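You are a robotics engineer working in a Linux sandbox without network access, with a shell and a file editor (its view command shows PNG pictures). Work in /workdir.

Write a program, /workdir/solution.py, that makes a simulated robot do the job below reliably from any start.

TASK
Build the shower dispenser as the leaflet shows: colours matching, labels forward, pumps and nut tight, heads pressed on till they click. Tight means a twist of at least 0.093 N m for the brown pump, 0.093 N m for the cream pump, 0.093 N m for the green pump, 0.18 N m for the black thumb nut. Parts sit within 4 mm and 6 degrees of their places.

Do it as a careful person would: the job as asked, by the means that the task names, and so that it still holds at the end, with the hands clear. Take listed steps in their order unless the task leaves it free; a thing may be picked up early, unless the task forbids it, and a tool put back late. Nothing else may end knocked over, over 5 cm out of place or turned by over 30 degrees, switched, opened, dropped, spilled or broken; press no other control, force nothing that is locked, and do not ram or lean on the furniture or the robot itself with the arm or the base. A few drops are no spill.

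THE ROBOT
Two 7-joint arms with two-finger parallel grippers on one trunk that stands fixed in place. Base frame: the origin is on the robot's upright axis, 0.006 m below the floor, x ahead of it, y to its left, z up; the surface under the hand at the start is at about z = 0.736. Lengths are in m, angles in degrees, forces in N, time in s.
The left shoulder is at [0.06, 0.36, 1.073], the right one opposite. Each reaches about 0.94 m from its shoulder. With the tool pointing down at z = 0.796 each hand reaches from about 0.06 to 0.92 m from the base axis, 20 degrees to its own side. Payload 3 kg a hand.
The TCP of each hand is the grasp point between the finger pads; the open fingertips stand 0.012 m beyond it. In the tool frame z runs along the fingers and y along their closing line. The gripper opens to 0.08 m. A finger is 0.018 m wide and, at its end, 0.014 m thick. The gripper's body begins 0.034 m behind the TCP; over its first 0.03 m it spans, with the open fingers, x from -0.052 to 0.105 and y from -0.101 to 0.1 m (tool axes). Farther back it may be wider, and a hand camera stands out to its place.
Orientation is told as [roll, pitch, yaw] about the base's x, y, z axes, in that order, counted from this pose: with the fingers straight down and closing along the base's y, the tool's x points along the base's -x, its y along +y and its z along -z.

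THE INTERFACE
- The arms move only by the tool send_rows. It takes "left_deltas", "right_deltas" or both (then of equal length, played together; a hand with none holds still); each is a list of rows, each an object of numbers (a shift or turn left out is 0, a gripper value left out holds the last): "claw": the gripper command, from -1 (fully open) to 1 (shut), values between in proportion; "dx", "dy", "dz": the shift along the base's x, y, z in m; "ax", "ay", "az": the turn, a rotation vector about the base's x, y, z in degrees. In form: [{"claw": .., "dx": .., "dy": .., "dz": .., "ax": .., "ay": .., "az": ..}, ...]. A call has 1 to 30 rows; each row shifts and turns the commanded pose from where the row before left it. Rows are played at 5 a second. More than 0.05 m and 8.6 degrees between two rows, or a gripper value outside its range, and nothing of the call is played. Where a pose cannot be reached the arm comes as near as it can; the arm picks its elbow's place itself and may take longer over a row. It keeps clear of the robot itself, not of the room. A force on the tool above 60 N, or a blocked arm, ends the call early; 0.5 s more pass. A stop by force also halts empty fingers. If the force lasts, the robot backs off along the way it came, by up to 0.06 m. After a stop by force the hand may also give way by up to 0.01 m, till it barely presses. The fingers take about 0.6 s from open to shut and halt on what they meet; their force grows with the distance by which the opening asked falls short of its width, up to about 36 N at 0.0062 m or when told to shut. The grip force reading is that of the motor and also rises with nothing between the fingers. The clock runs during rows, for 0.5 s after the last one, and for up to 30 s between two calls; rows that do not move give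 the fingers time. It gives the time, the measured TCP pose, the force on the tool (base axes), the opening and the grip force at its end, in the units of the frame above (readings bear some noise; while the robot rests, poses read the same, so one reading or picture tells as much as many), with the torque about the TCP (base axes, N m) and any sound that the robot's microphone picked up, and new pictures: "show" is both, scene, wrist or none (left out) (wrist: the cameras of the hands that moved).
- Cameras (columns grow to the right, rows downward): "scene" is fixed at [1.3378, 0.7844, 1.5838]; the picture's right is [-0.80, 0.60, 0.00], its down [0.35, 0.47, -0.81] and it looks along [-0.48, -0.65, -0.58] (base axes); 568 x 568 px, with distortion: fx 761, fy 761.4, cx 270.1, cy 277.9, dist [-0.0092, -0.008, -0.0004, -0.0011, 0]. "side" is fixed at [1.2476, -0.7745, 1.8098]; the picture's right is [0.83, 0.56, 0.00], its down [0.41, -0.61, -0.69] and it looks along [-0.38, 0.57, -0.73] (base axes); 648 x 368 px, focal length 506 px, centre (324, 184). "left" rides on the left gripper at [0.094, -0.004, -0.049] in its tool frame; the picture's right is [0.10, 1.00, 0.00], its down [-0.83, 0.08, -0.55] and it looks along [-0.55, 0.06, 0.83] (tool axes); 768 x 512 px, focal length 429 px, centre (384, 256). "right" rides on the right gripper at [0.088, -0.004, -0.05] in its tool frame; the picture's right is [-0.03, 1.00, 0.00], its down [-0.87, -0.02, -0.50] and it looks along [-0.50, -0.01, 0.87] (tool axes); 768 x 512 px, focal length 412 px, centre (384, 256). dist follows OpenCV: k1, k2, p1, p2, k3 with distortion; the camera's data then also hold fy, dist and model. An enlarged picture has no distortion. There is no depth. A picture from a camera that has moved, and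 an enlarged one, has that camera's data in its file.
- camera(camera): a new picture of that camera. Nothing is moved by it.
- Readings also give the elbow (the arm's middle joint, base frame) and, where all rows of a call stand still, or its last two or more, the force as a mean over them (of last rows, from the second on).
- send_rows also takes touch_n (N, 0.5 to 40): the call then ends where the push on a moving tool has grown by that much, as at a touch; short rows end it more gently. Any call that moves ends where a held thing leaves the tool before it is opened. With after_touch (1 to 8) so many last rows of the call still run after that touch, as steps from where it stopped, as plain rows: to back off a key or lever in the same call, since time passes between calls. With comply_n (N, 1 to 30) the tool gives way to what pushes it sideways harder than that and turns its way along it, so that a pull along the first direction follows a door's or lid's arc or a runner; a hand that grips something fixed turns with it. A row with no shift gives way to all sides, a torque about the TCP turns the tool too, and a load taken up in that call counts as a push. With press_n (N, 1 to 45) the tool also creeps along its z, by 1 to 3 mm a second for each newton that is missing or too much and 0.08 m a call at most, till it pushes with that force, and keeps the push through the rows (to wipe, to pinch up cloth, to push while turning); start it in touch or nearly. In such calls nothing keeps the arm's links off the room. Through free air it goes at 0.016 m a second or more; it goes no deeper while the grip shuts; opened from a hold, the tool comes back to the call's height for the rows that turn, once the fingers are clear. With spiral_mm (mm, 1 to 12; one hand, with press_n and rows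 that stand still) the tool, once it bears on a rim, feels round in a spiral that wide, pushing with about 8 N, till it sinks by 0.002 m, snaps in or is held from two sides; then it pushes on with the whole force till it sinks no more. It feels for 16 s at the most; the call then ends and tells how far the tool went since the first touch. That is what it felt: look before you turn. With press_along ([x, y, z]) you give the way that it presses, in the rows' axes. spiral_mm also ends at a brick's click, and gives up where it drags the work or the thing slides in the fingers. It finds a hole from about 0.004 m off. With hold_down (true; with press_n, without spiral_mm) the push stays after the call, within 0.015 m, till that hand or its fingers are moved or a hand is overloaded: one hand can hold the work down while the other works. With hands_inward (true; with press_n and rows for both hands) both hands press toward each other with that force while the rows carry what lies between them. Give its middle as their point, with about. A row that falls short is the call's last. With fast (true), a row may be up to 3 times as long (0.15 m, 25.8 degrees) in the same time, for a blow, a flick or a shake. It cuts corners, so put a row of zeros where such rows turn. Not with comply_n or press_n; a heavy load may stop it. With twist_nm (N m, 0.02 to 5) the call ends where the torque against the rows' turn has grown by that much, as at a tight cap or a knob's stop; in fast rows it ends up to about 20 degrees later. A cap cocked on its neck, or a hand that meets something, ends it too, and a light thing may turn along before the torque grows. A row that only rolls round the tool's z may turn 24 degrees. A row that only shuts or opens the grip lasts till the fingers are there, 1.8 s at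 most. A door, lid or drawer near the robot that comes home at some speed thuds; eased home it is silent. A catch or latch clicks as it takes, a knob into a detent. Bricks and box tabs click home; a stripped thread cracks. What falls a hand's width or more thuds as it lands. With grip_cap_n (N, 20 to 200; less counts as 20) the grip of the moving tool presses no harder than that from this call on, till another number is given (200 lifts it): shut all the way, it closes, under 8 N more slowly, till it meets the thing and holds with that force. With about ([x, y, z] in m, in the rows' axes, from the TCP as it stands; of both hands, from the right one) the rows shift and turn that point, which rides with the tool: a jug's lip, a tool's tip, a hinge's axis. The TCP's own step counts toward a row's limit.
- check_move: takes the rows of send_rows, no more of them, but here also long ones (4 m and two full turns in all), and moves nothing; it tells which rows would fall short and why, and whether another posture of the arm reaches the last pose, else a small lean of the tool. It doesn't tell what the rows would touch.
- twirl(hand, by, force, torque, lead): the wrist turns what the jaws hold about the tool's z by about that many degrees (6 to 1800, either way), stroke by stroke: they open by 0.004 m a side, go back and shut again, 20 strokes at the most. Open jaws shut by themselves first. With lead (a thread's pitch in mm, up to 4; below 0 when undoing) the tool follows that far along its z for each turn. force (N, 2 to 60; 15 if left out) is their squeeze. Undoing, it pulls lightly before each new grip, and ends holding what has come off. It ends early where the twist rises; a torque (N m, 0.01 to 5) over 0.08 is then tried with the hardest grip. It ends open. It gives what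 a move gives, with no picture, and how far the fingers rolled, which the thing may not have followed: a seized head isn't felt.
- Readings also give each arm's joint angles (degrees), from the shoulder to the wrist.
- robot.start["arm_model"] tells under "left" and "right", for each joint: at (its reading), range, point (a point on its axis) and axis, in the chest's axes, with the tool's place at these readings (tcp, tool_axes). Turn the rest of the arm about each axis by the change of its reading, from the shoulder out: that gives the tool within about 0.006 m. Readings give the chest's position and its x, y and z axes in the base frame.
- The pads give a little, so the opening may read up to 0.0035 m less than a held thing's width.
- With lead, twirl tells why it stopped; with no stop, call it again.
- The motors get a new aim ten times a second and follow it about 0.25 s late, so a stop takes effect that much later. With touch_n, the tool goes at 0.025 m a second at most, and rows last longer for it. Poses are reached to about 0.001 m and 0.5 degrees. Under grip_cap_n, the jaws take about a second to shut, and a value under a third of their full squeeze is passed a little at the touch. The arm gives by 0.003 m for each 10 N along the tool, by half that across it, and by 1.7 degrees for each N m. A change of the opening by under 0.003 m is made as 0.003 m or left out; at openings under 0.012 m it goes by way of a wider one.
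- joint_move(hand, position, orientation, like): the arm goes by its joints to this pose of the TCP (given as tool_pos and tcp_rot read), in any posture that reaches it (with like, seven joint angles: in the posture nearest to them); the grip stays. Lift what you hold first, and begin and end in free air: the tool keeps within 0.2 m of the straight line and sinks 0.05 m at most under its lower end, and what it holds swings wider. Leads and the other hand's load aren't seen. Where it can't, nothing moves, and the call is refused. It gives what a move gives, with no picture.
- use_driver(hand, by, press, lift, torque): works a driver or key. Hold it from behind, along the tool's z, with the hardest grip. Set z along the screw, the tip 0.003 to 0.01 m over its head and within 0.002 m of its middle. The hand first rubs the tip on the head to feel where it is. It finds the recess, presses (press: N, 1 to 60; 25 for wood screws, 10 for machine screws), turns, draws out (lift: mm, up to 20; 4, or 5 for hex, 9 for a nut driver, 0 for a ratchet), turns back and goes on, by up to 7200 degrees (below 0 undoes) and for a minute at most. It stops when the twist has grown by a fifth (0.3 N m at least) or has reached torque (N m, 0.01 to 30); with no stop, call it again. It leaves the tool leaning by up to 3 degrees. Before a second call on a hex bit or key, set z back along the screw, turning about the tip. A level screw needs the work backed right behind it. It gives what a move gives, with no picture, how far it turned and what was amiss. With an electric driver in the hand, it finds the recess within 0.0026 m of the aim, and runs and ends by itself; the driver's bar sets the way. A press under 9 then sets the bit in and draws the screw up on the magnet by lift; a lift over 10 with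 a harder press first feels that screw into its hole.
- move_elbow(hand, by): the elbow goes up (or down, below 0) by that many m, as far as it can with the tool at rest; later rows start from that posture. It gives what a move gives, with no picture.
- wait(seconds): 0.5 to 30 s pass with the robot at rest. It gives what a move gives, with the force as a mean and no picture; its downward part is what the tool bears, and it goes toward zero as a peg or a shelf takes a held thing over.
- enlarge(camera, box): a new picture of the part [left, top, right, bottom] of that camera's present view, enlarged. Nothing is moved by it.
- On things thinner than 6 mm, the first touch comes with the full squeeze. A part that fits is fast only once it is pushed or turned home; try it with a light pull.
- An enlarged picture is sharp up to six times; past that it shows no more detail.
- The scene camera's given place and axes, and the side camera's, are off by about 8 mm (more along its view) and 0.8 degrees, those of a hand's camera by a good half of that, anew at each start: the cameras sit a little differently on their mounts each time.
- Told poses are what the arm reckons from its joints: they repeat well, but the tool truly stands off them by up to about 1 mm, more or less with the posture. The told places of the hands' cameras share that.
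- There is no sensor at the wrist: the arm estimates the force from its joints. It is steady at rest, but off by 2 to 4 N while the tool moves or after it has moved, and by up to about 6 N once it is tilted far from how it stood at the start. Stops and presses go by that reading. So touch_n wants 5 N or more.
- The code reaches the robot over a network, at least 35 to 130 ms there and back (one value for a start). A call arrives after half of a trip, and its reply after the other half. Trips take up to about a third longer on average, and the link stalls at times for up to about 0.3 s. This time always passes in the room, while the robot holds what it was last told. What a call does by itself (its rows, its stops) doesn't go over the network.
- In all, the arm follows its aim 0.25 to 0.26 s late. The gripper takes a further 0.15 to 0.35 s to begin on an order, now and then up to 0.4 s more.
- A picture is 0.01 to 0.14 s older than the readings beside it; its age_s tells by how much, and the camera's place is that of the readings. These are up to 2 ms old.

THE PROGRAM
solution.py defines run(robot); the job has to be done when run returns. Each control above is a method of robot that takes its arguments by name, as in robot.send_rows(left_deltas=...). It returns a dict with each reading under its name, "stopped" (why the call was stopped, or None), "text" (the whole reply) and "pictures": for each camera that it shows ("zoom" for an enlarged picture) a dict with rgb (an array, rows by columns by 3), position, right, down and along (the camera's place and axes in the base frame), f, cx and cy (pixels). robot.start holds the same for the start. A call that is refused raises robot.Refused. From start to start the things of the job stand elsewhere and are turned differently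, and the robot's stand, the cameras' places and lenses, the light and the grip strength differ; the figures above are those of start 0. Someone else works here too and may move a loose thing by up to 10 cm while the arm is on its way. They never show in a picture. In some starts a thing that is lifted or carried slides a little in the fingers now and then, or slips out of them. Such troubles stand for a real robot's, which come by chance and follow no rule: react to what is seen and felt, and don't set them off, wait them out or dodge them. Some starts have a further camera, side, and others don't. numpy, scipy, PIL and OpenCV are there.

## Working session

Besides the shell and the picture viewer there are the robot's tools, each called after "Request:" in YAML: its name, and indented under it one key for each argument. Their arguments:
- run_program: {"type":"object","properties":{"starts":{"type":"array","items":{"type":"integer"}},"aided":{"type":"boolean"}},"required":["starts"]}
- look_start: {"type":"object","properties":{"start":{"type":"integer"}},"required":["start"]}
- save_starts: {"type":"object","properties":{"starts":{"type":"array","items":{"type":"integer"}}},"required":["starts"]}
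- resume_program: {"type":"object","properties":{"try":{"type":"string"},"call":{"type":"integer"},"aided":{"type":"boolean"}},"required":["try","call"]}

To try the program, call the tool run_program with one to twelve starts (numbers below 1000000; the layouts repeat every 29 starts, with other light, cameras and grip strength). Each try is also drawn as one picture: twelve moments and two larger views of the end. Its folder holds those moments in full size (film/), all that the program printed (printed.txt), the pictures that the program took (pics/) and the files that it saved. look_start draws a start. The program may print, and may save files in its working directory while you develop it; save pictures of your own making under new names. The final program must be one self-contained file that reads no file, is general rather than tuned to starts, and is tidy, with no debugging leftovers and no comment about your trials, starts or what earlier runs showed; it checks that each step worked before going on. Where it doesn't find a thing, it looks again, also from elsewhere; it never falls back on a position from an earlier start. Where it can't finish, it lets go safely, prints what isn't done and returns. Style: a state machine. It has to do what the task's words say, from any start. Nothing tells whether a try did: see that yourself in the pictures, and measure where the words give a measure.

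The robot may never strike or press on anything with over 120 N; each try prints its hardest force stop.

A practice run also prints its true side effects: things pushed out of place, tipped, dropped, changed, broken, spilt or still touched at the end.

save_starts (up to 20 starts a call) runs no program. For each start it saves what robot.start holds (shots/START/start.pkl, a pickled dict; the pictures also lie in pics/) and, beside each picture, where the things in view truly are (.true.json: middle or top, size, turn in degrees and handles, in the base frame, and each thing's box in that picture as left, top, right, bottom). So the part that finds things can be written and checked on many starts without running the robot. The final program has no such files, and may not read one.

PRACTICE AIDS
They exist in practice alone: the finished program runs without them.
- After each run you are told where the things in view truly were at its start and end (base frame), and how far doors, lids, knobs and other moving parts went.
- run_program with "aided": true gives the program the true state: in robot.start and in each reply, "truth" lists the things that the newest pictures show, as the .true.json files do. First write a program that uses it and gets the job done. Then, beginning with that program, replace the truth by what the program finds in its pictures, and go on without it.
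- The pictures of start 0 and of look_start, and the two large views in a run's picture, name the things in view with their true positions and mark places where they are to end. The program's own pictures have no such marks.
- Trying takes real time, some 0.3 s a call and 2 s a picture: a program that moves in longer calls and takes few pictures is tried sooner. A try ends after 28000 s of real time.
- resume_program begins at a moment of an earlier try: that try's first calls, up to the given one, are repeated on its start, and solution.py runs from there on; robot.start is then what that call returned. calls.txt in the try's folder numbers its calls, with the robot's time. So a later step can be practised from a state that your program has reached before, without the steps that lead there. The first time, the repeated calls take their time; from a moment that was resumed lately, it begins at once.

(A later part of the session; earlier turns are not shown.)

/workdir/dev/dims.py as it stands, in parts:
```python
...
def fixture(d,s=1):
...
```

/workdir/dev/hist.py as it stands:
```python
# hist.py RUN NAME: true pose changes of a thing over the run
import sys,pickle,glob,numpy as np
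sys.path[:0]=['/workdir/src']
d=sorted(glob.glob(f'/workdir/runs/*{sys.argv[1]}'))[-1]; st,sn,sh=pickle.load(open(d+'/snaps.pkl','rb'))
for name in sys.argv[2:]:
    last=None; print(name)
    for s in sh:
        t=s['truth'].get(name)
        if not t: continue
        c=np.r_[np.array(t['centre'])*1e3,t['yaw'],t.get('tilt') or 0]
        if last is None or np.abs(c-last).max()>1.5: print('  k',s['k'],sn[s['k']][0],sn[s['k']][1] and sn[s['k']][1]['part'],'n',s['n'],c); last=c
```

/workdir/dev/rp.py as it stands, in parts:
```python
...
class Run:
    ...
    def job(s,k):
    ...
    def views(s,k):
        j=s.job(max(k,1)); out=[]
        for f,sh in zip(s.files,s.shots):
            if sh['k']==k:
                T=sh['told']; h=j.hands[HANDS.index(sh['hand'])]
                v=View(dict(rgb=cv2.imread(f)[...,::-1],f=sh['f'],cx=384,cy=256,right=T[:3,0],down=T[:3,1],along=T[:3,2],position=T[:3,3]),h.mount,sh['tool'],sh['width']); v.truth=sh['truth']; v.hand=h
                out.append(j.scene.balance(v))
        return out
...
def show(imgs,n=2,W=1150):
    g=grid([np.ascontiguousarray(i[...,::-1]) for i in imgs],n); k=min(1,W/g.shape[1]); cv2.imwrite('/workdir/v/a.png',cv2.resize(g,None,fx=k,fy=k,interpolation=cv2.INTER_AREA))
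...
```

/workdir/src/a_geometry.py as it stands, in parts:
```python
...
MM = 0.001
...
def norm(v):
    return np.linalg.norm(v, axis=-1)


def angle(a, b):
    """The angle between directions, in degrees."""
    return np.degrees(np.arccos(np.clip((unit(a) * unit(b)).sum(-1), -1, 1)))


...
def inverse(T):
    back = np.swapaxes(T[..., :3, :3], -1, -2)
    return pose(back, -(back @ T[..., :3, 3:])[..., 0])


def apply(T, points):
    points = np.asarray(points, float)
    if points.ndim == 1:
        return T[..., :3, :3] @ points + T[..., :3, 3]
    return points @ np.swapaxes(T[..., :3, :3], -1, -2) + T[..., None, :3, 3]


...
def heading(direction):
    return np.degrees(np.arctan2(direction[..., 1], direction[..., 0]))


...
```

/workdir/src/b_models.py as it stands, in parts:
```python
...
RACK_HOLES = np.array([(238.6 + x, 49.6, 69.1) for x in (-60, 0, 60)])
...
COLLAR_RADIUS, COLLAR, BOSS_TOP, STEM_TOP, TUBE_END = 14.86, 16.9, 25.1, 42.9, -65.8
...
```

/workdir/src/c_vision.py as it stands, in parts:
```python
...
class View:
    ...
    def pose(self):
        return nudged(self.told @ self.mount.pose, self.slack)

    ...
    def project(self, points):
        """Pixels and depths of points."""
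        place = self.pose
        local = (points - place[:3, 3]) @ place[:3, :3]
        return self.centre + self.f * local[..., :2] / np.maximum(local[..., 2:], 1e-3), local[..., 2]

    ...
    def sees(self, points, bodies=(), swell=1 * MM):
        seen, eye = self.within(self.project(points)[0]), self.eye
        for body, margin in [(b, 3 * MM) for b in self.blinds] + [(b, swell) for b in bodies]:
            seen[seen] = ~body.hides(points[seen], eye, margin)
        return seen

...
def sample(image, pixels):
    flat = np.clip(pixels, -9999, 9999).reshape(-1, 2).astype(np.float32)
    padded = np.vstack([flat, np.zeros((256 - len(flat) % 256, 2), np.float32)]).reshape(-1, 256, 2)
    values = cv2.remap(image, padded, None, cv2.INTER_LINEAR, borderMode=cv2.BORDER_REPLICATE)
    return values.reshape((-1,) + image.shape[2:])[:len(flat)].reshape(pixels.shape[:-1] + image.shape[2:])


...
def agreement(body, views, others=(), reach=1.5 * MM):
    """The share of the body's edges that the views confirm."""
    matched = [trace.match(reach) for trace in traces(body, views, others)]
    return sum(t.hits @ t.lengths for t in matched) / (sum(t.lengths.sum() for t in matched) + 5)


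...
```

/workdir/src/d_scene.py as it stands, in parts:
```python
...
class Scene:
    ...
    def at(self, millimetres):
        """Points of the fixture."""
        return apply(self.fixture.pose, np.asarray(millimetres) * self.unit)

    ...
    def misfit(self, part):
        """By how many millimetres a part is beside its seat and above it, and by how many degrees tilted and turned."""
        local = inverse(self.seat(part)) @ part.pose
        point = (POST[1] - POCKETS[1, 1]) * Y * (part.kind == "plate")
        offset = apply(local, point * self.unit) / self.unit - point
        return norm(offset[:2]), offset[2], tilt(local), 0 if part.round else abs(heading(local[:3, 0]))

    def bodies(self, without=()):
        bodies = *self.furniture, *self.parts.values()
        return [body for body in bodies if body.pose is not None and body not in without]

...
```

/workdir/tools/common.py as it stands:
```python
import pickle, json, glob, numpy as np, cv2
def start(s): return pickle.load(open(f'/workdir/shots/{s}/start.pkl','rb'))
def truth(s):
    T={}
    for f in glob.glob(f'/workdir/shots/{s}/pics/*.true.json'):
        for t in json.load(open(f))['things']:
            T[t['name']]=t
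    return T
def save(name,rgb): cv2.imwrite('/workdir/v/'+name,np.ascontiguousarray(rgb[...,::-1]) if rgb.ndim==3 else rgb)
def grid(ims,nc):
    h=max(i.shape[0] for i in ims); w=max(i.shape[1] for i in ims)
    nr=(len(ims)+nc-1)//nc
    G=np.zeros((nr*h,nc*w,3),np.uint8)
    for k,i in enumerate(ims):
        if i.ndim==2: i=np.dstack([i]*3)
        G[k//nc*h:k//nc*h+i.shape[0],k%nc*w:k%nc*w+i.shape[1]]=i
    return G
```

Request:
run_program:
  starts: [29,31,38,43,44,49,53,45]
  aided: true

```text
start 29: the program ran to its end; ended at 2056 s after 989 calls; force stops 0; side effects: none; picture: runs/043_start29/film.png
truly, at the start (base frame, m): brown dispenser bottle middle [0.706, -0.245, 0.791], turned 164.0 degrees; cream dispenser bottle middle [0.67, -0.429, 0.767], turned -160.0 degrees; green dispenser bottle middle [0.763, -0.188, 0.791], turned -144.0 degrees; lock plate middle [0.885, -0.047, 0.753], turned -122.0 degrees; brown pump middle [0.797, 0.068, 0.758], turned -59.0 degrees; cream pump middle [0.581, 0.054, 0.751], turned 37.0 degrees; green pump middle [0.6, 0.195, 0.758], turned -56.0 degrees; black thumb nut middle [0.88, 0.155, 0.744], turned -157.0 degrees; brown pump head middle [0.71, 0.221, 0.754], turned -96.0 degrees; cream pump head middle [0.724, 0.287, 0.754], turned -102.0 degrees; green pump head middle [0.727, 0.145, 0.754], turned 70.0 degrees; shower dispenser leaflet middle [0.452, -0.058, 0.86], turned 96.0 degrees; dispenser holder middle [0.709, -0.029, 0.805], turned 96.0 degrees; dispenser work board middle [0.739, -0.026, 0.775], turned 96.0 degrees; blue pyjama top middle [0.731, -0.589, 0.772], its own corners (two of the hem, then the upper outer ends) [[0.718, -0.511, 0.742], [0.734, -0.581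, 0.742], [0.639, -0.649, 0.742], [0.802, -0.526, 0.742]], the middle of its top edge [0.718, -0.675, 0.746], 21% lying open; pyjama basket middle [0.722, -0.587, 0.78], turned -174.0 degrees
truly, at the end (base frame, m): brown dispenser bottle middle [0.727, -0.09, 0.798], turned 96.0 degrees; cream dispenser bottle middle [0.72, -0.028, 0.798], turned 95.0 degrees; green dispenser bottle middle [0.714, 0.034, 0.798], turned 95.0 degrees; lock plate middle [0.702, -0.03, 0.858], turned 97.0 degrees; brown pump middle [0.727, -0.09, 0.821], turned 159.0 degrees; cream pump middle [0.72, -0.028, 0.821], turned 12.0 degrees; green pump middle [0.714, 0.034, 0.821], turned -169.0 degrees; black thumb nut middle [0.674, -0.033, 0.86], turned 20.0 degrees; brown pump head middle [0.74, -0.088, 0.876], turned 97.0 degrees; cream pump head middle [0.733, -0.026, 0.876], turned 97.0 degrees; green pump head middle [0.727, 0.035, 0.876], turned 96.0 degrees
Trouble: the brown pump does not go into its place
Trouble: the brown pump does not go into its place
Trouble: the black nut is not where it was
The dispenser is built.
END t=2056 real 3250

start 31: the program ran to its end; ended at 1587 s after 659 calls; force stops 0; side effects: none; picture: runs/043_start31/film.png
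truly, at the start (base frame, m): brown dispenser bottle middle [0.643, -0.194, 0.787], turned 156.0 degrees; cream dispenser bottle middle [0.541, -0.393, 0.781], turned 118.0 degrees; green dispenser bottle middle [0.562, -0.295, 0.787], turned -111.0 degrees; lock plate middle [0.751, -0.239, 0.747], turned 39.0 degrees; brown pump middle [0.573, 0.265, 0.753], turned -57.0 degrees; cream pump middle [0.678, 0.156, 0.753], turned -67.0 degrees; green pump middle [0.701, 0.238, 0.753], turned -91.0 degrees; black thumb nut middle [0.774, 0.134, 0.746], turned 16.0 degrees; brown pump head middle [0.814, 0.069, 0.748], turned 105.0 degrees; cream pump head middle [0.549, 0.059, 0.748], turned -120.0 degrees; green pump head middle [0.764, 0.038, 0.748], turned 166.0 degrees; shower dispenser leaflet middle [0.379, 0.047, 0.853], turned 87.0 degrees; dispenser holder middle [0.65, -0.001, 0.801], turned 87.0 degrees; dispenser work board middle [0.681, -0.002, 0.77], turned 87.0 degrees; blue pyjama top middle [0.586, -0.557, 0.765], its own corners (two of the hem, then the upper outer ends) [[0.585, -0.477, 0.735], [0.589, -0.55, 0.735], [0.485, -0.602, 0.735], [0.665, -0.505, 0.735]], the middle of its top edge [0.559, -0.64, 0.739], 21% lying open; pyjama basket middle [0.576, -0.553, 0.771], turned 177.0 degrees
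truly, at the end (base frame, m): brown dispenser bottle middle [0.658, -0.066, 0.795], turned 87.0 degrees; cream dispenser bottle middle [0.662, -0.003, 0.794], turned 87.0 degrees; green dispenser bottle middle [0.664, 0.062, 0.794], turned 88.0 degrees; lock plate middle [0.643, 0.0, 0.856], turned 87.0 degrees; brown pump middle [0.659, -0.066, 0.819], turned -172.0 degrees; cream pump middle [0.662, -0.003, 0.818], turned -166.0 degrees; green pump middle [0.664, 0.062, 0.818], turned 0.0 degrees; black thumb nut middle [0.613, 0.0, 0.859], turned -24.0 degrees; brown pump head middle [0.673, -0.068, 0.875], turned 87.0 degrees; cream pump head middle [0.676, -0.003, 0.875], turned 88.0 degrees; green pump head middle [0.678, 0.061, 0.875], turned 87.0 degrees
The dispenser is built.
END t=1587 real 2612

start 38: the program ran to its end; ended at 1693 s after 696 calls; force stops 0; side effects: none; picture: runs/043_start38/film.png
truly, at the start (base frame, m): brown dispenser bottle middle [0.644, -0.394, 0.792], turned 63.0 degrees; cream dispenser bottle middle [0.639, -0.518, 0.792], turned 25.0 degrees; green dispenser bottle middle [0.601, -0.33, 0.792], turned -76.0 degrees; lock plate middle [0.783, -0.483, 0.753], turned -15.0 degrees; brown pump middle [0.748, 0.073, 0.761], turned 151.0 degrees; cream pump middle [0.66, 0.007, 0.761], turned 168.0 degrees; green pump middle [0.629, 0.136, 0.805], turned 87.0 degrees; black thumb nut middle [0.81, 0.084, 0.753], turned -103.0 degrees; brown pump head middle [0.85, -0.12, 0.747], turned -73.0 degrees; cream pump head middle [0.563, 0.146, 0.754], turned 128.0 degrees; green pump head middle [0.732, 0.011, 0.755], turned -86.0 degrees; shower dispenser leaflet middle [0.427, -0.172, 0.879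], turned 91.0 degrees; dispenser holder middle [0.675, -0.169, 0.807], turned 89.0 degrees; dispenser work board middle [0.706, -0.17, 0.776], turned 89.0 degrees
truly, at the end (base frame, m): brown dispenser bottle middle [0.686, -0.233, 0.8], turned 88.0 degrees; cream dispenser bottle middle [0.687, -0.169, 0.8], turned 88.0 degrees; green dispenser bottle middle [0.688, -0.106, 0.8], turned 88.0 degrees; lock plate middle [0.669, -0.169, 0.861], turned 89.0 degrees; brown pump middle [0.686, -0.233, 0.823], turned -99.0 degrees; cream pump middle [0.687, -0.169, 0.823], turned -177.0 degrees; green pump middle [0.688, -0.106, 0.823], turned 39.0 degrees; black thumb nut middle [0.639, -0.169, 0.863], turned 51.0 degrees; brown pump head middle [0.7, -0.233, 0.879], turned 89.0 degrees; cream pump head middle [0.701, -0.169, 0.879], turned 90.0 degrees; green pump head middle [0.701, -0.106, 0.879], turned 90.0 degrees
The dispenser is built.
END t=1693 real 2716

start 43: the program ran to its end; ended at 1673 s after 743 calls; force stops 0; side effects: none; picture: runs/043_start43/film.png
truly, at the start (base frame, m): brown dispenser bottle middle [0.619, -0.179, 0.778], turned -100.0 degrees; cream dispenser bottle middle [0.564, -0.349, 0.778], turned -104.0 degrees; green dispenser bottle middle [0.581, -0.243, 0.778], turned 163.0 degrees; lock plate middle [0.878, -0.053, 0.737], turned -62.0 degrees; brown pump middle [0.658, 0.246, 0.791], turned -121.0 degrees; cream pump middle [0.732, 0.171, 0.746], turned 131.0 degrees; green pump middle [0.568, 0.254, 0.735], turned -155.0 degrees; black thumb nut middle [0.858, 0.296, 0.738], turned 139.0 degrees; brown pump head middle [0.857, 0.094, 0.74], turned 70.0 degrees; cream pump head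 middle [0.733, 0.295, 0.74], turned -57.0 degrees; green pump head middle [0.614, 0.199, 0.74], turned 7.0 degrees; shower dispenser leaflet middle [0.433, -0.029, 0.849], turned 83.0 degrees; dispenser holder middle [0.69, -0.008, 0.793], turned 85.0 degrees; dispenser work board middle [0.722, -0.01, 0.762], turned 85.0 degrees
truly, at the end (base frame, m): brown dispenser bottle middle [0.697, -0.074, 0.786], turned 84.0 degrees; cream dispenser bottle middle [0.702, -0.009, 0.786], turned 83.0 degrees; green dispenser bottle middle [0.707, 0.056, 0.786], turned 84.0 degrees; lock plate middle [0.683, -0.008, 0.848], turned 85.0 degrees; brown pump middle [0.697, -0.074, 0.81], turned -160.0 degrees; cream pump middle [0.702, -0.009, 0.81], turned -171.0 degrees; green pump middle [0.707, 0.056, 0.81], turned 2.0 degrees; black thumb nut middle [0.653, -0.005, 0.851], turned 2.0 degrees; brown pump head middle [0.711, -0.076, 0.867], turned 85.0 degrees; cream pump head middle [0.716, -0.01, 0.867], turned 86.0 degrees; green pump head middle [0.721, 0.054, 0.867], turned 85.0 degrees
The dispenser is built.
END t=1673 real 2737

start 44: the program ran to its end; ended at 1635 s after 792 calls; force stops 0; side effects: none; picture: runs/043_start44/film.png
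truly, at the start (base frame, m): brown dispenser bottle middle [0.484, -0.346, 0.749], turned -1.0 degrees; cream dispenser bottle middle [0.62, -0.45, 0.769], turned 3.0 degrees; green dispenser bottle middle [0.557, -0.138, 0.781], turned -102.0 degrees; lock plate middle [0.828, -0.222, 0.743], turned 157.0 degrees; brown pump middle [0.621, 0.181, 0.748], turned -63.0 degrees; cream pump middle [0.519, 0.105, 0.74], turned 140.0 degrees; green pump middle [0.584, 0.235, 0.793], turned -85.0 degrees; black thumb nut middle [0.793, 0.176, 0.742], turned 151.0 degrees; brown pump head middle [0.792, 0.085, 0.744], turned 130.0 degrees; cream pump head middle [0.756, -0.035, 0.744], turned -41.0 degrees; green pump head middle [0.659, 0.093, 0.744], turned 151.0 degrees; dispenser holder middle [0.649, -0.064, 0.795], turned 93.0 degrees; shower dispenser leaflet middle [0.37, 0.004, 0.854], turned 94.0 degrees; dispenser work board middle [0.679, -0.062, 0.765], turned 93.0 degrees; blue pyjama top middle [0.636, -0.623, 0.762], its own corners (two of the hem, then the upper outer ends) [[0.627, -0.544, 0.731], [0.639, -0.616, 0.731], [0.54, -0.677, 0.731], [0.71, -0.565, 0.731]], the middle of its top edge [0.617, -0.709, 0.735], 21% lying open; pyjama basket middle [0.626, -0.621, 0.769], turned -177.0 degrees
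truly, at the end (base frame, m): brown dispenser bottle middle [0.662, -0.126, 0.789], turned 91.0 degrees; cream dispenser bottle middle [0.659, -0.064, 0.789], turned 93.0 degrees; green dispenser bottle middle [0.657, -0.001, 0.789], turned 92.0 degrees; lock plate middle [0.641, -0.064, 0.849], turned 92.0 degrees; brown pump middle [0.662, -0.126, 0.812], turned 125.0 degrees; cream pump middle [0.659, -0.064, 0.812], turned 153.0 degrees; green pump middle [0.657, -0.001, 0.812], turned -60.0 degrees; black thumb nut middle [0.612, -0.065, 0.851], turned -109.0 degrees; brown pump head middle [0.676, -0.125, 0.867], turned 93.0 degrees; cream pump head middle [0.672, -0.063, 0.867], turned 93.0 degrees; green pump head middle [0.67, -0.001, 0.867], turned 92.0 degrees
Trouble: the brown bottle is not where it was
The dispenser is built.
END t=1635 real 2504

start 49: the program ran to its end; ended at 1926 s after 902 calls; force stops 0; side effects: none; picture: runs/043_start49/film.png
truly, at the start (base frame, m): brown dispenser bottle middle [0.519, -0.378, 0.748], turned 25.0 degrees; cream dispenser bottle middle [0.667, -0.525, 0.748], turned -4.0 degrees; green dispenser bottle middle [0.58, -0.207, 0.78], turned -147.0 degrees; lock plate middle [0.796, -0.402, 0.742], turned -65.0 degrees; brown pump middle [0.769, 0.16, 0.748], turned -53.0 degrees; cream pump middle [0.559, 0.08, 0.739], turned -80.0 degrees; green pump middle [0.553, 0.121, 0.741], turned -147.0 degrees; black thumb nut middle [0.835, 0.154, 0.742], turned 56.0 degrees; brown pump head middle [0.772, -0.006, 0.744], turned -160.0 degrees; cream pump head middle [0.844, -0.002, 0.744], turned -29.0 degrees; green pump head middle [0.69, 0.045, 0.744], turned 70.0 degrees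; shower dispenser leaflet middle [0.431, -0.127, 0.851], turned 89.0 degrees; dispenser holder middle [0.689, -0.129, 0.794], turned 89.0 degrees; dispenser work board middle [0.719, -0.129, 0.765], turned 89.0 degrees
truly, at the end (base frame, m): brown dispenser bottle middle [0.7, -0.192, 0.788], turned 89.0 degrees; cream dispenser bottle middle [0.701, -0.13, 0.788], turned 89.0 degrees; green dispenser bottle middle [0.703, -0.068, 0.788], turned 89.0 degrees; lock plate middle [0.683, -0.129, 0.847], turned 89.0 degrees; brown pump middle [0.7, -0.192, 0.811], turned 2.0 degrees; cream pump middle [0.701, -0.13, 0.811], turned -54.0 degrees; green pump middle [0.703, -0.068, 0.811], turned -2.0 degrees; black thumb nut middle [0.654, -0.129, 0.849], turned 165.0 degrees; brown pump head middle [0.713, -0.192, 0.865], turned 89.0 degrees; cream pump head middle [0.714, -0.131, 0.865], turned 89.0 degrees; green pump head middle [0.716, -0.068, 0.865], turned 89.0 degrees
Trouble: the brown head is not where it was
The dispenser is built.
END t=1926 real 3027

start 53: the program ran to its end; ended at 1714 s after 714 calls; force stops 0; side effects: none; picture: runs/043_start53/film.png
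truly, at the start (base frame, m): brown dispenser bottle middle [0.727, -0.141, 0.789], turned 110.0 degrees; cream dispenser bottle middle [0.826, -0.279, 0.781], turned 2.0 degrees; green dispenser bottle middle [0.67, -0.094, 0.789], turned -124.0 degrees; lock plate middle [0.85, -0.121, 0.752], turned -161.0 degrees; brown pump middle [0.738, 0.261, 0.759], turned 79.0 degrees; cream pump middle [0.627, 0.004, 0.75], turned 7.0 degrees; green pump middle [0.542, 0.341, 0.759], turned -158.0 degrees; black thumb nut middle [0.761, 0.381, 0.751], turned -101.0 degrees; brown pump head middle [0.621, 0.084, 0.753], turned -104.0 degrees; cream pump head middle [0.687, 0.371, 0.753], turned -39.0 degrees; green pump head middle [0.829, 0.22, 0.753], turned -148.0 degrees; shower dispenser leaflet middle [0.465, 0.029, 0.862], turned 104.0 degrees; dispenser holder middle [0.717, 0.09, 0.803], turned 104.0 degrees; dispenser work board middle [0.746, 0.097, 0.774], turned 104.0 degrees
truly, at the end (base frame, m): brown dispenser bottle middle [0.742, 0.033, 0.797], turned 102.0 degrees; cream dispenser bottle middle [0.727, 0.092, 0.797], turned 104.0 degrees; green dispenser bottle middle [0.715, 0.151, 0.797], turned 104.0 degrees; lock plate middle [0.71, 0.089, 0.855], turned 103.0 degrees; brown pump middle [0.742, 0.033, 0.819], turned -110.0 degrees; cream pump middle [0.727, 0.092, 0.819], turned -48.0 degrees; green pump middle [0.715, 0.151, 0.819], turned -60.0 degrees; black thumb nut middle [0.683, 0.081, 0.858], turned 156.0 degrees; brown pump head middle [0.755, 0.036, 0.873], turned 104.0 degrees; cream pump head middle [0.74, 0.095, 0.873], turned 103.0 degrees; green pump head middle [0.728, 0.154, 0.873], turned 103.0 degrees
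The dispenser is built.
END t=1714 real 2731

start 45: the program ran to its end; ended at 1691 s after 772 calls; force stops 0; side effects: none; picture: runs/043_start45/film.png
truly, at the start (base frame, m): brown dispenser bottle middle [0.537, -0.483, 0.786], turned -93.0 degrees; cream dispenser bottle middle [0.398, -0.45, 0.777], turned 59.0 degrees; green dispenser bottle middle [0.505, -0.417, 0.786], turned -91.0 degrees; lock plate middle [0.678, -0.446, 0.748], turned 77.0 degrees; brown pump middle [0.82, -0.166, 0.747], turned 25.0 degrees; cream pump middle [0.556, -0.127, 0.754], turned 18.0 degrees; green pump middle [0.563, 0.11, 0.746], turned 144.0 degrees; black thumb nut middle [0.874, -0.078, 0.74], turned 139.0 degrees; brown pump head middle [0.553, 0.015, 0.743], turned -25.0 degrees; cream pump head middle [0.661, -0.081, 0.75], turned 120.0 degrees; green pump head middle [0.679, 0.02, 0.75], turned 147.0 degrees; shower dispenser leaflet middle [0.371, -0.173, 0.861], turned 80.0 degrees; dispenser holder middle [0.63, -0.231, 0.8], turned 79.0 degrees; dispenser work board middle [0.659, -0.237, 0.771], turned 79.0 degrees
truly, at the end (base frame, m): brown dispenser bottle middle [0.628, -0.294, 0.793], turned 78.0 degrees; cream dispenser bottle middle [0.641, -0.233, 0.793], turned 78.0 degrees; green dispenser bottle middle [0.653, -0.174, 0.793], turned 77.0 degrees; lock plate middle [0.624, -0.23, 0.852], turned 78.0 degrees; brown pump middle [0.628, -0.294, 0.816], turned -110.0 degrees; cream pump middle [0.641, -0.233, 0.816], turned -16.0 degrees; green pump middle [0.653, -0.174, 0.816], turned 137.0 degrees; black thumb nut middle [0.596, -0.224, 0.854], turned -35.0 degrees; brown pump head middle [0.641, -0.296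, 0.869], turned 78.0 degrees; cream pump head middle [0.654, -0.236, 0.869], turned 78.0 degrees; green pump head middle [0.666, -0.176, 0.869], turned 78.0 degrees
Trouble: the green head slipped out of the fingers
The dispenser is built.
END t=1691 real 2752
```

```bash
cd /workdir; grep -c "leant on\|hardest press" runs/043*/log.txt; grep -h -o "heard: .*" runs/043*/log.txt | sort | uniq -c; cd dev; cat > t87.py <<'E'
from rp import *
out=[]
for d in sorted(glob.glob('/workdir/runs/043*'))+sorted(glob.glob('/workdir/runs/039*'))[:4]:
    R=Run(d.split('/')[-1]); vs=R.views(0); S=R.job(1).scene; L=S.leaflet; c=L.shape.corners
    lo=c[c[:,1].argmin()]; hi=c[c[:,2].argmax()]; W=np.abs(c[:,0]).max()
    u,v=np.meshgrid(np.linspace(-W,W,400),np.linspace(1,0,290)); P=lo+(hi-lo)*v[...,None]; P[...,0]=u; P=apply(L.pose,P.reshape(-1,3))
    best=max(vs,key=lambda w:w.sees(P[::97]).mean()-0.1*norm(w.eye-P.mean(0)))
    out.append(sample(best.rgb,best.project(P)[0]).reshape(290,400,3))
show(out,3,1200)
E
OPENBLAS_NUM_THREADS=1 python t87.py
```

```text
runs/043_start29/log.txt:0
runs/043_start31/log.txt:0
runs/043_start38/log.txt:0
runs/043_start43/log.txt:0
runs/043_start44/log.txt:0
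runs/043_start45/log.txt:0
runs/043_start49/log.txt:0
runs/043_start53/log.txt:0
     24 heard: snap
```

View /workdir/v/a.png

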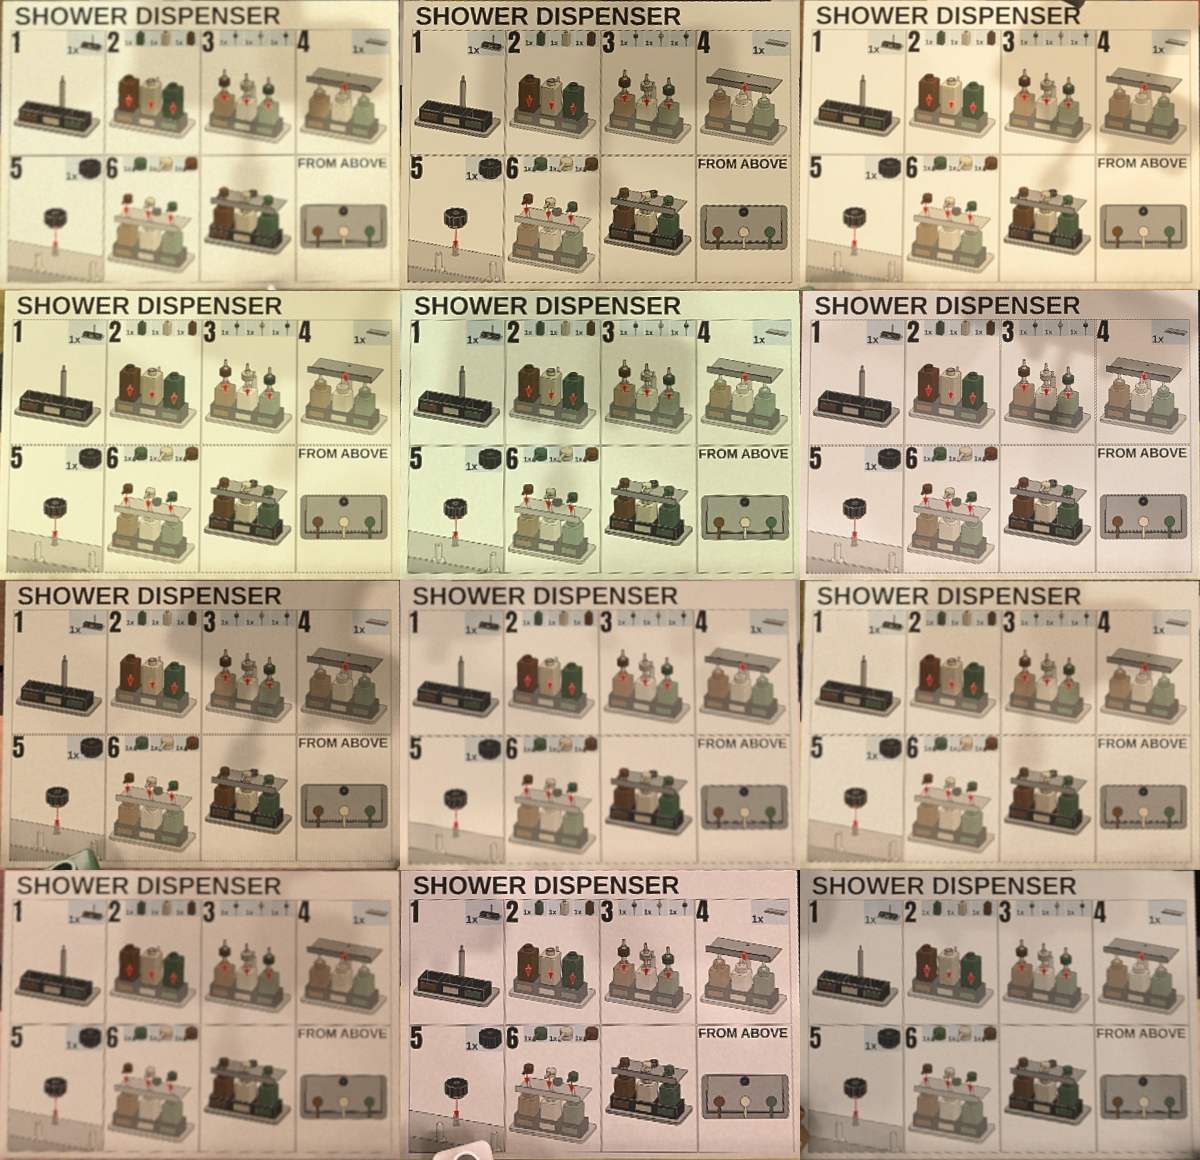

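```bash
cd /workdir; python tools/lg.py 043_start29 | grep -B12 -A14 "does not go" | cut -c1-170
```

```text
55 APPRO cbo tilt 0.0/0 err [-0.7 -0.3 0.3] yaw 0.1 cpu 0
57 GAUGE cbo tilt 0.5/0 err [0. 0.1 0.2] yaw 0.3 hold [-1.5 0.2 1.2 0.1 -0.6 -0.2]
59 AIM cbo tilt 0.2/0 err [0.1 0.1 0.2] yaw 0.4 misfit 1.3 55.0 0.2 0.1 mate [-0. 0.] hold [-1.5 -0.2 1. 0.3 -0.4 -0.3]
60 INSER cbo misfit 0.3 0.3 0.2 0.2 False pecks 1
62 INSPE cbo tilt 0.2/0 err [-0.5 -0.2 0.4] yaw 0.0 misfit 0.4 0.1 0.2 0.5
63 JUDGE cbo DONE
65 INSPE bpu tilt 86.7/87 err [-0.2 -0.4 0.1] yaw -169.6
67 PLAN bpu rack left lean 100 w 29.6 cost 3.8 [0. 5. 8.]
68 APPRO bpu tilt 86.7/87 err [-0.4 -0.4 0.1] yaw -169.7 cpu 0
70 GAUGE bpu tilt 86.1/87 err [-0.2 -0.8 -0.2] yaw -169.9 hold [-0.1 -0.1 -0.8 -0. 0.5 0.2]
72 AIM bpu tilt 0.4/0 err [-0.4 0. 0.2] yaw -107.7 hold [-0.1 0.1 -0.5 0.1 0.6 -0.1]
73 INSER bpu misfit 369.5 48.8 0.2 0.0 False pecks 7
73 Trouble: the brown pump does not go into its place
75 GAUGE bpu tilt 0.3/1 err [-0.3 -0.7 -0.3] yaw -107.8 hold [ 0. 0. -0.5 0.2 0.4 -0.1]
76 PLAN bpu rack left lean 100 w 30.9 cost 3.0 [0. 4. 8.]
78 AIM bpu tilt 0.3/1 err [ 0.3 -0.4 -0.2] yaw -106.9 hold [ 0.2 -0.4 -0. 0. 0.1 0.3]
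79 INSER bpu misfit 374.4 49.4 0.1 0.0 False pecks 19
79 Trouble: the brown pump does not go into its place
81 GAUGE bpu tilt 5.2/6 err [ 0.3 0.1 -1.1] yaw -107.0 hold [ 0.5 -0.3 -0.6 0.1 -5.2 0.1]
82 PLAN bpu spot left lean 105 w 30.9 cost 7.0 [-0. 4. 7.]
84 AIM bpu tilt 89.6/90 err [ 0.4 1. -0.7] yaw 178.8 hold [-0.3 0. -0.3 0.1 0.3 0.1]
87 INSPE bpu tilt 86.7/86 err [0.1 0.2 1. ] yaw -169.2
90 PLAN bpu rack left lean 70 w 29.6 cost 2.0 [ 0. 5. 10.]
91 APPRO bpu tilt 86.7/86 err [ 0.4 -0.9 1. ] yaw -169.4 cpu 0
93 GAUGE bpu tilt 87.2/87 err [ 0.1 -1.2 0.6] yaw -170.2 hold [-0.6 0.1 0.1 -0. -0.4 -0.1]
95 AIM bpu tilt 0.4/1 err [0.2 0.1 1.3] yaw -107.9 hold [-0.5 0.1 -0. -0. -0.1 -0. ]
96 INSER bpu misfit 253.2 -15.2 0.1 0.0 False pecks 1
98 INSPE bpu tilt 0.3/0 err [-0.8 -0.4 -0. ] yaw -58.6
101 PLAN bpu seat right lean 0 w 29.6 cost 0.9 [ 0. 0. 18.]
102 APPRO bpu tilt 0.3/0 err [-0.2 0. -0. ] yaw -58.7 cpu 0
104 GAUGE bpu tilt 0.1/0 err [-0.5 0.5 0.1] yaw -57.8 hold [ 0.2 -0. 0.6 0.1 0.4 -1. ]
106 AIM bpu tilt 0.1/0 err [ 0.7 -0.2 0.6] yaw -57.7 misfit 0.5 93.1 0.1 0.0 mate [-0.7 -0.6] hold [ 0.2 0.1 0.3 0.1 0.5 -1.9]
```

```bash
cd /workdir; python tools/lg.py 043_start29 72 79 -v | cut -c1-150 | head -24; cd dev; cat > t88.py <<'E'
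from rp import *
R=Run('043_start29')
for k in (1,65,66,72,73,75,79,81,88,96):
    j=R.job(k); S=j.scene; print(k,R.snaps[k][0],(S.at(RACK_HOLES[2])/MM).round(1),heading(S.fixture.pose[:3,0]).round(2), j.part and j.part.pose is not None and (apply(j.part.pose,TUBE_END*Z*S.unit)/MM).round(1))
E
export OPENBLAS_NUM_THREADS=1; python t88.py; python hist.py 043_start29 "dispenser work board" | head; python rp.py 043_start29 72 75 78 95
```

```text
72 AIM bpu tilt 0.4/0 err [-0.4 0. 0.2] yaw -107.7 hold [-0.1 0.1 -0.5 0.1 0.6 -0.1]
73 #246 l [-3.5, 7.2, 0.0]  z 0.9290 F [5.2, 0.8, -4.5] w 28.9 g 50.0  |
73 #247 l [0.0, 0.0, -89.0] {touch_n: 6} z 0.8875 F [5.0, 1.1, -2.2] w 28.9 g 50.4 STOP row 16: touch |
73 #248 l [0.0, 0.0, 3.0]  z 0.8908 F [4.5, 0.4, -3.0] w 28.9 g 50.2  |
73 #249 l [-0.0, 1.3, 0.0]  z 0.8909 F [5.2, -0.3, -2.4] w 28.9 g 50.3  |
73 #250 l [0.0, 0.0, -50.2] {touch_n: 6} z 0.8874 F [4.7, 0.3, -1.0] w 28.9 g 50.2 STOP row 4: touch |
73 #251 l [0.0, 0.0, 3.0]  z 0.8895 F [4.0, 1.1, -3.7] w 28.9 g 50.7  |
73 #252 l [0.0, -2.6, 0.0]  z 0.8891 F [3.8, 0.8, -3.1] w 28.9 g 50.0  |
73 #253 l [0.0, 0.0, -50.1] {touch_n: 6} z 0.8873 F [4.1, -0.6, -0.5] w 28.9 g 50.0 STOP row 3: touch |
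73 #254 l [0.0, 0.0, 3.0]  z 0.8893 F [3.8, 0.6, -3.9] w 28.9 g 50.3  |
73 #255 l [-1.1, 1.9, 0.0]  z 0.8892 F [4.0, 1.6, -2.8] w 28.9 g 50.0  |
73 #256 l [0.0, 0.0, -50.0] {touch_n: 6} z 0.8873 F [4.9, 0.5, -3.1] w 28.9 g 50.1 STOP row 3: touch |
73 #257 l [0.0, 0.0, 3.0]  z 0.8905 F [4.7, 1.2, -4.6] w 28.9 g 49.7  |
73 #258 l [2.3, -1.3, 0.0]  z 0.8902 F [4.3, 0.7, -3.9] w 28.9 g 50.4  |
73 #259 l [0.0, 0.0, -50.0] {touch_n: 6} z 0.8872 F [4.2, 1.4, -3.7] w 28.9 g 50.1 STOP row 3: touch |
73 #260 l [0.0, 0.0, 3.0]  z 0.8903 F [4.9, 1.7, -4.5] w 28.9 g 49.9  |
73 #261 l [-2.3, -0.0, 0.0]  z 0.8903 F [5.7, 1.6, -3.9] w 28.9 g 50.2  |
73 #262 l [0.0, 0.0, -49.9] {touch_n: 6} z 0.8874 F [5.7, -0.1, -3.0] w 28.9 g 49.8 STOP row 3: touch |
73 #263 l [0.0, 0.0, 3.0]  z 0.8899 F [5.6, 1.5, -4.2] w 28.9 g 50.3  |
73 #264 l [2.2, 1.3, 0.0]  z 0.8898 F [6.2, 1.5, -3.2] w 28.9 g 49.6  |
73 #265 l [0.0, 0.0, -50.1] {touch_n: 6} z 0.8871 F [6.8, 0.6, -2.9] w 28.9 g 49.8 STOP row 3: touch |
73 #266 l [0.0, 0.0, 3.0]  z 0.8896 F [5.7, 0.8, -4.2] w 28.9 g 50.0  |
73 INSER bpu misfit 369.5 48.8 0.2 0.0 False pecks 7
73 Trouble: the brown pump does not go into its place
1 choose [626.3 261.  814.5] 96.47 None
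65 inspect [626.3 261.5 814.5] 96.44 [755.6  32.1 756.5]
66 judge [626.8 260.2 814.5] 96.38 [756.2  31.9 755. ]
72 aim [626.8 260.2 814.5] 96.38 [626.9 260.2 856. ]
73 insert [623.2 267.1 814.5] 96.75 [626.4 259.7 856. ]
75 gauge [623.2 267.1 814.5] 96.75 [626.4 259.9 856.4]
79 insert [623.3 268.7 814.5] 96.54 [623.5 267.7 856.6]
81 gauge [623.3 268.7 814.5] 96.54 [623.6 267.  855.5]
88 judge [625.1 268.4 814.5] 96.47 [802.3 249.3 755.9]
96 insert [625.9 264.5 814.5] 96.54 [638.  148.8 842.1]
dispenser work board
  k 0 survey None n 6 [739. -26. 775.  96.   0.]
```

View /workdir/v/a.png

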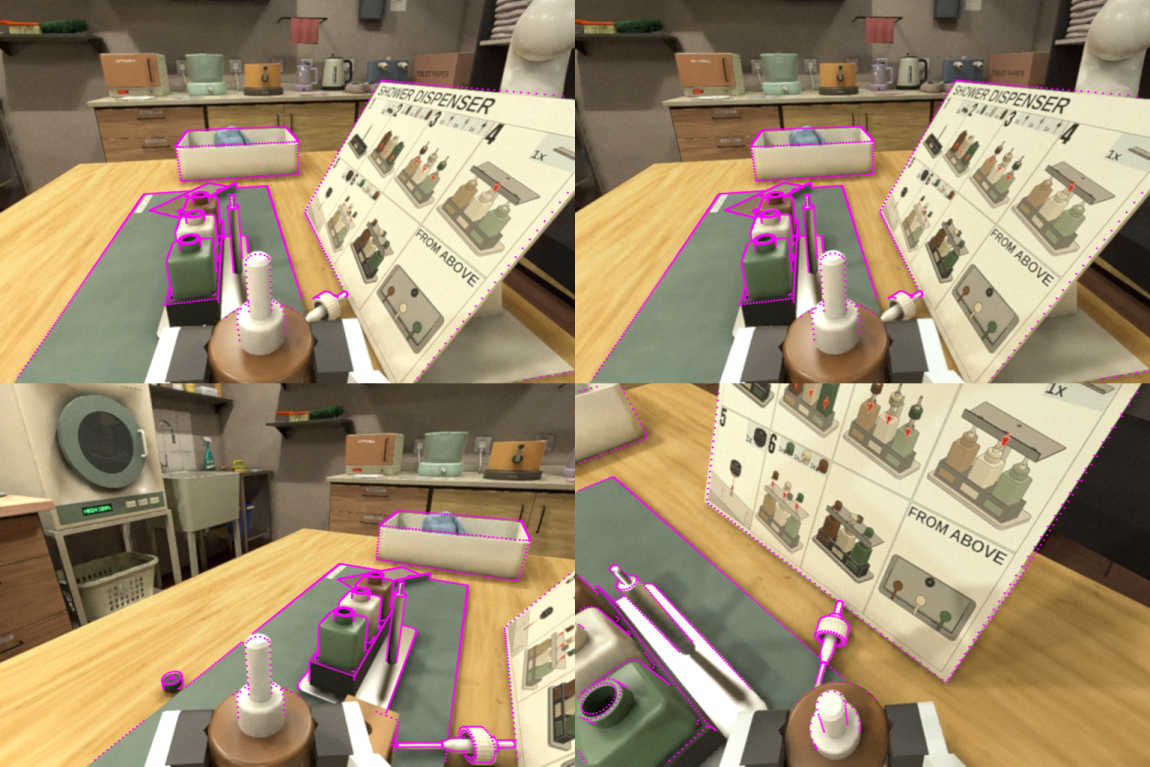

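```bash
cd /workdir/dev; cat > t89.py <<'E'
from rp import *
import os
names=[d.split('/')[-1] for d in sorted(glob.glob('/workdir/runs/0[34][0-9]*')) if os.path.exists(d+'/snaps.pkl')]
rows=[]
for name in names:
    try: R=Run(name)
    except Exception: continue
    for k,(st,d) in enumerate(R.snaps[:-2]):
        if st=='aim':
            j=R.job(k); S=j.scene; p=j.part
            if p.pose is None or S.misfit(p)[0]<15: continue
            vs=R.views(k)
            if not vs: continue
            v=vs[0]; a0=agreement(S.fixture,[v],S.bodies([S.fixture])); at=apply(inverse(S.fixture.pose),p.centre); c=p.centre
            S.fixture.pose=R.snaps[k+1][1]['fix']; a1=agreement(S.fixture,[v],S.bodies([S.fixture]))
            rows.append((name,k,p.kind,angle(v.pose[:3,2],-Z),norm(apply(S.fixture.pose,at)-c)/MM,a0,a1))
A=np.array([r[3:] for r in rows])
for lo in range(0,90,10):
    B=A[(A[:,0]>=lo)&(A[:,0]<lo+10)]
    if len(B): print(lo,len(B),np.percentile(B[:,1],[50,90,100]).round(1),np.percentile(B[:,2],[0,10,50]).round(2),np.percentile(B[:,3]-B[:,2],[50,90,100]).round(2))
for r in rows:
    if r[4]>3: print(*r[:3],np.round(r[3:],2))
E
OPENBLAS_NUM_THREADS=1 timeout 570 python t89.py
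```

```text
0 19 [1.1 1.9 2.4] [0.18 0.34 0.58] [0.29 0.56 0.63]
10 32 [0.7 1.7 2.9] [0.02 0.26 0.65] [0.18 0.53 0.81]
20 36 [0.8 1.4 4.9] [0.05 0.48 0.71] [0.14 0.38 0.49]
30 41 [0.8 1.4 4. ] [0.12 0.41 0.66] [0.17 0.45 0.74]
40 25 [1.2 2.1 3.9] [0.   0.37 0.69] [0.12 0.47 0.56]
50 34 [1.  2.7 3.3] [0.32 0.35 0.6 ] [0.18 0.52 0.59]
60 13 [1.5 5.2 7.8] [0.07 0.28 0.52] [0.23 0.59 0.77]
70 9 [1.  2.9 3.2] [0.39 0.45 0.66] [0.06 0.33 0.36]
80 4 [1.2 1.2 1.2] [0.5  0.52 0.6 ] [0.19 0.34 0.38]
030_start3 96 pump [92.21  3.93  0.36  0.73]
030_start7 147 pump [60.67  3.69  0.58  0.8 ]
034_start13 187 head [38.27  3.91  0.37  0.89]
037_start22 276 head [53.85  3.11  0.35  0.93]
037_start22 298 head [54.35  3.31  0.33  0.92]
039_start32 45 head [29.47  4.71  0.05  0.54]
039_start51 48 bottle [60.25  5.58  0.07  0.84]
039_start51 123 pump [45.51  3.08  0.17  0.73]
043_start29 48 bottle [44.71  3.89  0.65  0.9 ]
043_start29 72 pump [68.41  7.79  0.34  0.59]
043_start29 95 pump [39.36  3.96  0.41  0.9 ]
043_start44 92 pump [70.61  3.19  0.78  0.9 ]
043_start45 22 head [26.43  4.94  0.61  0.76]
043_start45 113 pump [99.28  4.24  0.27  0.61]
```

```bash
cd /workdir; ls; ls src tools; grep -n "def aim" -A75 src/g_job.py; ls RESUME* 2>/dev/null
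```

```text
LIMIT
cache
dev
pics
runs
shots
solution.py
src
src_old
start0
tools
v
src:
__pycache__
a_geometry.py
b_models.py
c_vision.py
d_scene.py
e_arm.py
f_plan.py
g_job.py

tools:
build.py
common.py
e1.py
e2.py
e3.py
e4.py
e5.py
e6.py
ed.py
lg.py
par.sh
sheet.py
tab.py
390:    def aim(self):
391-        """Looks once more at the part in the fingers, and at the thing that it is to go into or onto."""
392-        scene, part, move, hand = self.scene, self.part, self.move, self.move.hand
393-        view, posture = self.eyes.gauge(hand), hand.posture
394-        if apart(inverse(hand.hold), move.grip.poses, 6 * MM, 12) > 1:
395-            raise Trouble(f"the {part.name} has slid in the fingers")
396-        if move.purpose != "seat":
397-            on_board = inverse(scene.fixture.pose) @ move.goal
398-            scene.track([view])
399-            move.goal = scene.fixture.pose @ on_board
400-            return self.insert if move.purpose == "rack" else self.set_down
401-        seat, views = scene.seat(part), [view]
402-        if part.kind != "bottle":
403-            views = self.eyes.look_past(hand, scene.opening(part), view, 1 if part.kind == "pump" else 2)
404-        for other in views:
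405-            other.blinds.append(Body(part.shape, other.tool @ hand.hold))
406-        move.goal = scene.sight_seat(part, views) @ inverse(seat) @ move.goal
407-        if any(other is not view for other in views):
408-            hand.travel(posture, shift(move.way_down[-1]) @ move.goal @ inverse(hand.hold))
409-            self.eyes.gauge(hand)
410-        return self.insert
411-
412-    def set_down(self):
413-        """Lowers the part onto a free spot."""
414-        move, hand = self.move, self.move.hand
415-        tool = move.goal @ inverse(hand.hold)
416-        hand.slide(shift(move.way_down[-1]) @ tool)
417-        hand.slide(shift(-MM * Z) @ tool, 0.004, touch_n=6)
418-        if hand.pose[2, 3] > tool[2, 3] + 7 * MM and self.setbacks.count("spot") < 2:
419-            self.scene.mishaps.append(tool)
420-            raise Trouble(f"the {self.part.name} met something on its way down")
421-        return self.release
422-
423-    def insert(self):
424-        """Lowers the part into its seat or the rack; where it does not go in, feels round for the opening."""
425-        scene, part, move, hand = self.scene, self.part, self.move, self.move.hand
426-        tool = move.goal @ inverse(hand.hold)
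427-        height = move.way_down[-1, 2]
428-        for offset in apply(turn(Z, heading(np.cross(tool[:3, 1], Z))), PECKS if self.setbacks else PECKS[:7]):
429-            hand.slide(shift(offset + height * Z) @ tool)
430-            hand.slide(shift(offset - 4 * MM * Z) @ tool, 0.003, touch_n=6)
431-            if hand.pose[2, 3] - tool[2, 3] < ENTERED[part.kind] * scene.unit:
432-                return self.press if part.kind == "head" else self.release
433-            hand.slide(shift(3 * MM * Z) @ hand.aim)
434-            height = hand.aim[2, 3] - tool[2, 3]
435-        scene.mishaps.append(tool)
436-        raise Trouble(f"the {part.name} does not go into its place")
437-
438-    def press(self):
439-        """Pushes the head that the fingers hold onto its stem."""
440-        self.part.fastened = self.move.hand.press_down()
441-        return self.release
442-
443-    def release(self):
444-        """Opens the fingers, wide where there is room so that nothing clings to a pad, and draws them back."""
445-        part, move, hand = self.part, self.move, self.move.hand
446-        openings = move.grip.widths + np.array([8, 14, 20, 26]) * MM
447-        room = way_room(np.array([hand.pose] * len(openings)), openings, move.way_back, self.scene.obstacles([part]))
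448-        hand.let_go(openings.max(where=room > 3 * MM, initial=openings[0]))
449-        if not hand.withdraw(move.way_back):
450-            raise Trouble(f"the hand was held back on its way from the {part.name}")
451-        if move.purpose != "seat" or part.fastened:
452-            return self.inspect
453-        return {"pump": self.screw, "nut": self.screw, "head": self.push}.get(part.kind, self.inspect)
454-
455-    # -- fastening it
456-
457-    def hover(self, point, opening):
458-        """Brings a hand upright over a point of the part. Gives the hand, and its pose for where the point is seen."""
459-        scene, part, choices = self.scene, self.part, []
460-        tools = shift(point) @ turn(Z, ALL_ROUND) @ pose(TOOL_DOWN)
461-        for hand in self.hands:
462-            postures, costs = hand.reach_along(tools, [HOVER], scene.obstacles([part]))
463-            costs += np.abs(postures[:, 6] - (hand.chain.low + hand.chain.high)[6] / 2) + 0.4 * hand.parked
464-            choices.append((costs.min(), hand, postures[costs.argmin()], tools[costs.argmin()]))
465-        cost, hand, posture, tool = min(choices, key=lambda choice: choice[0])
```

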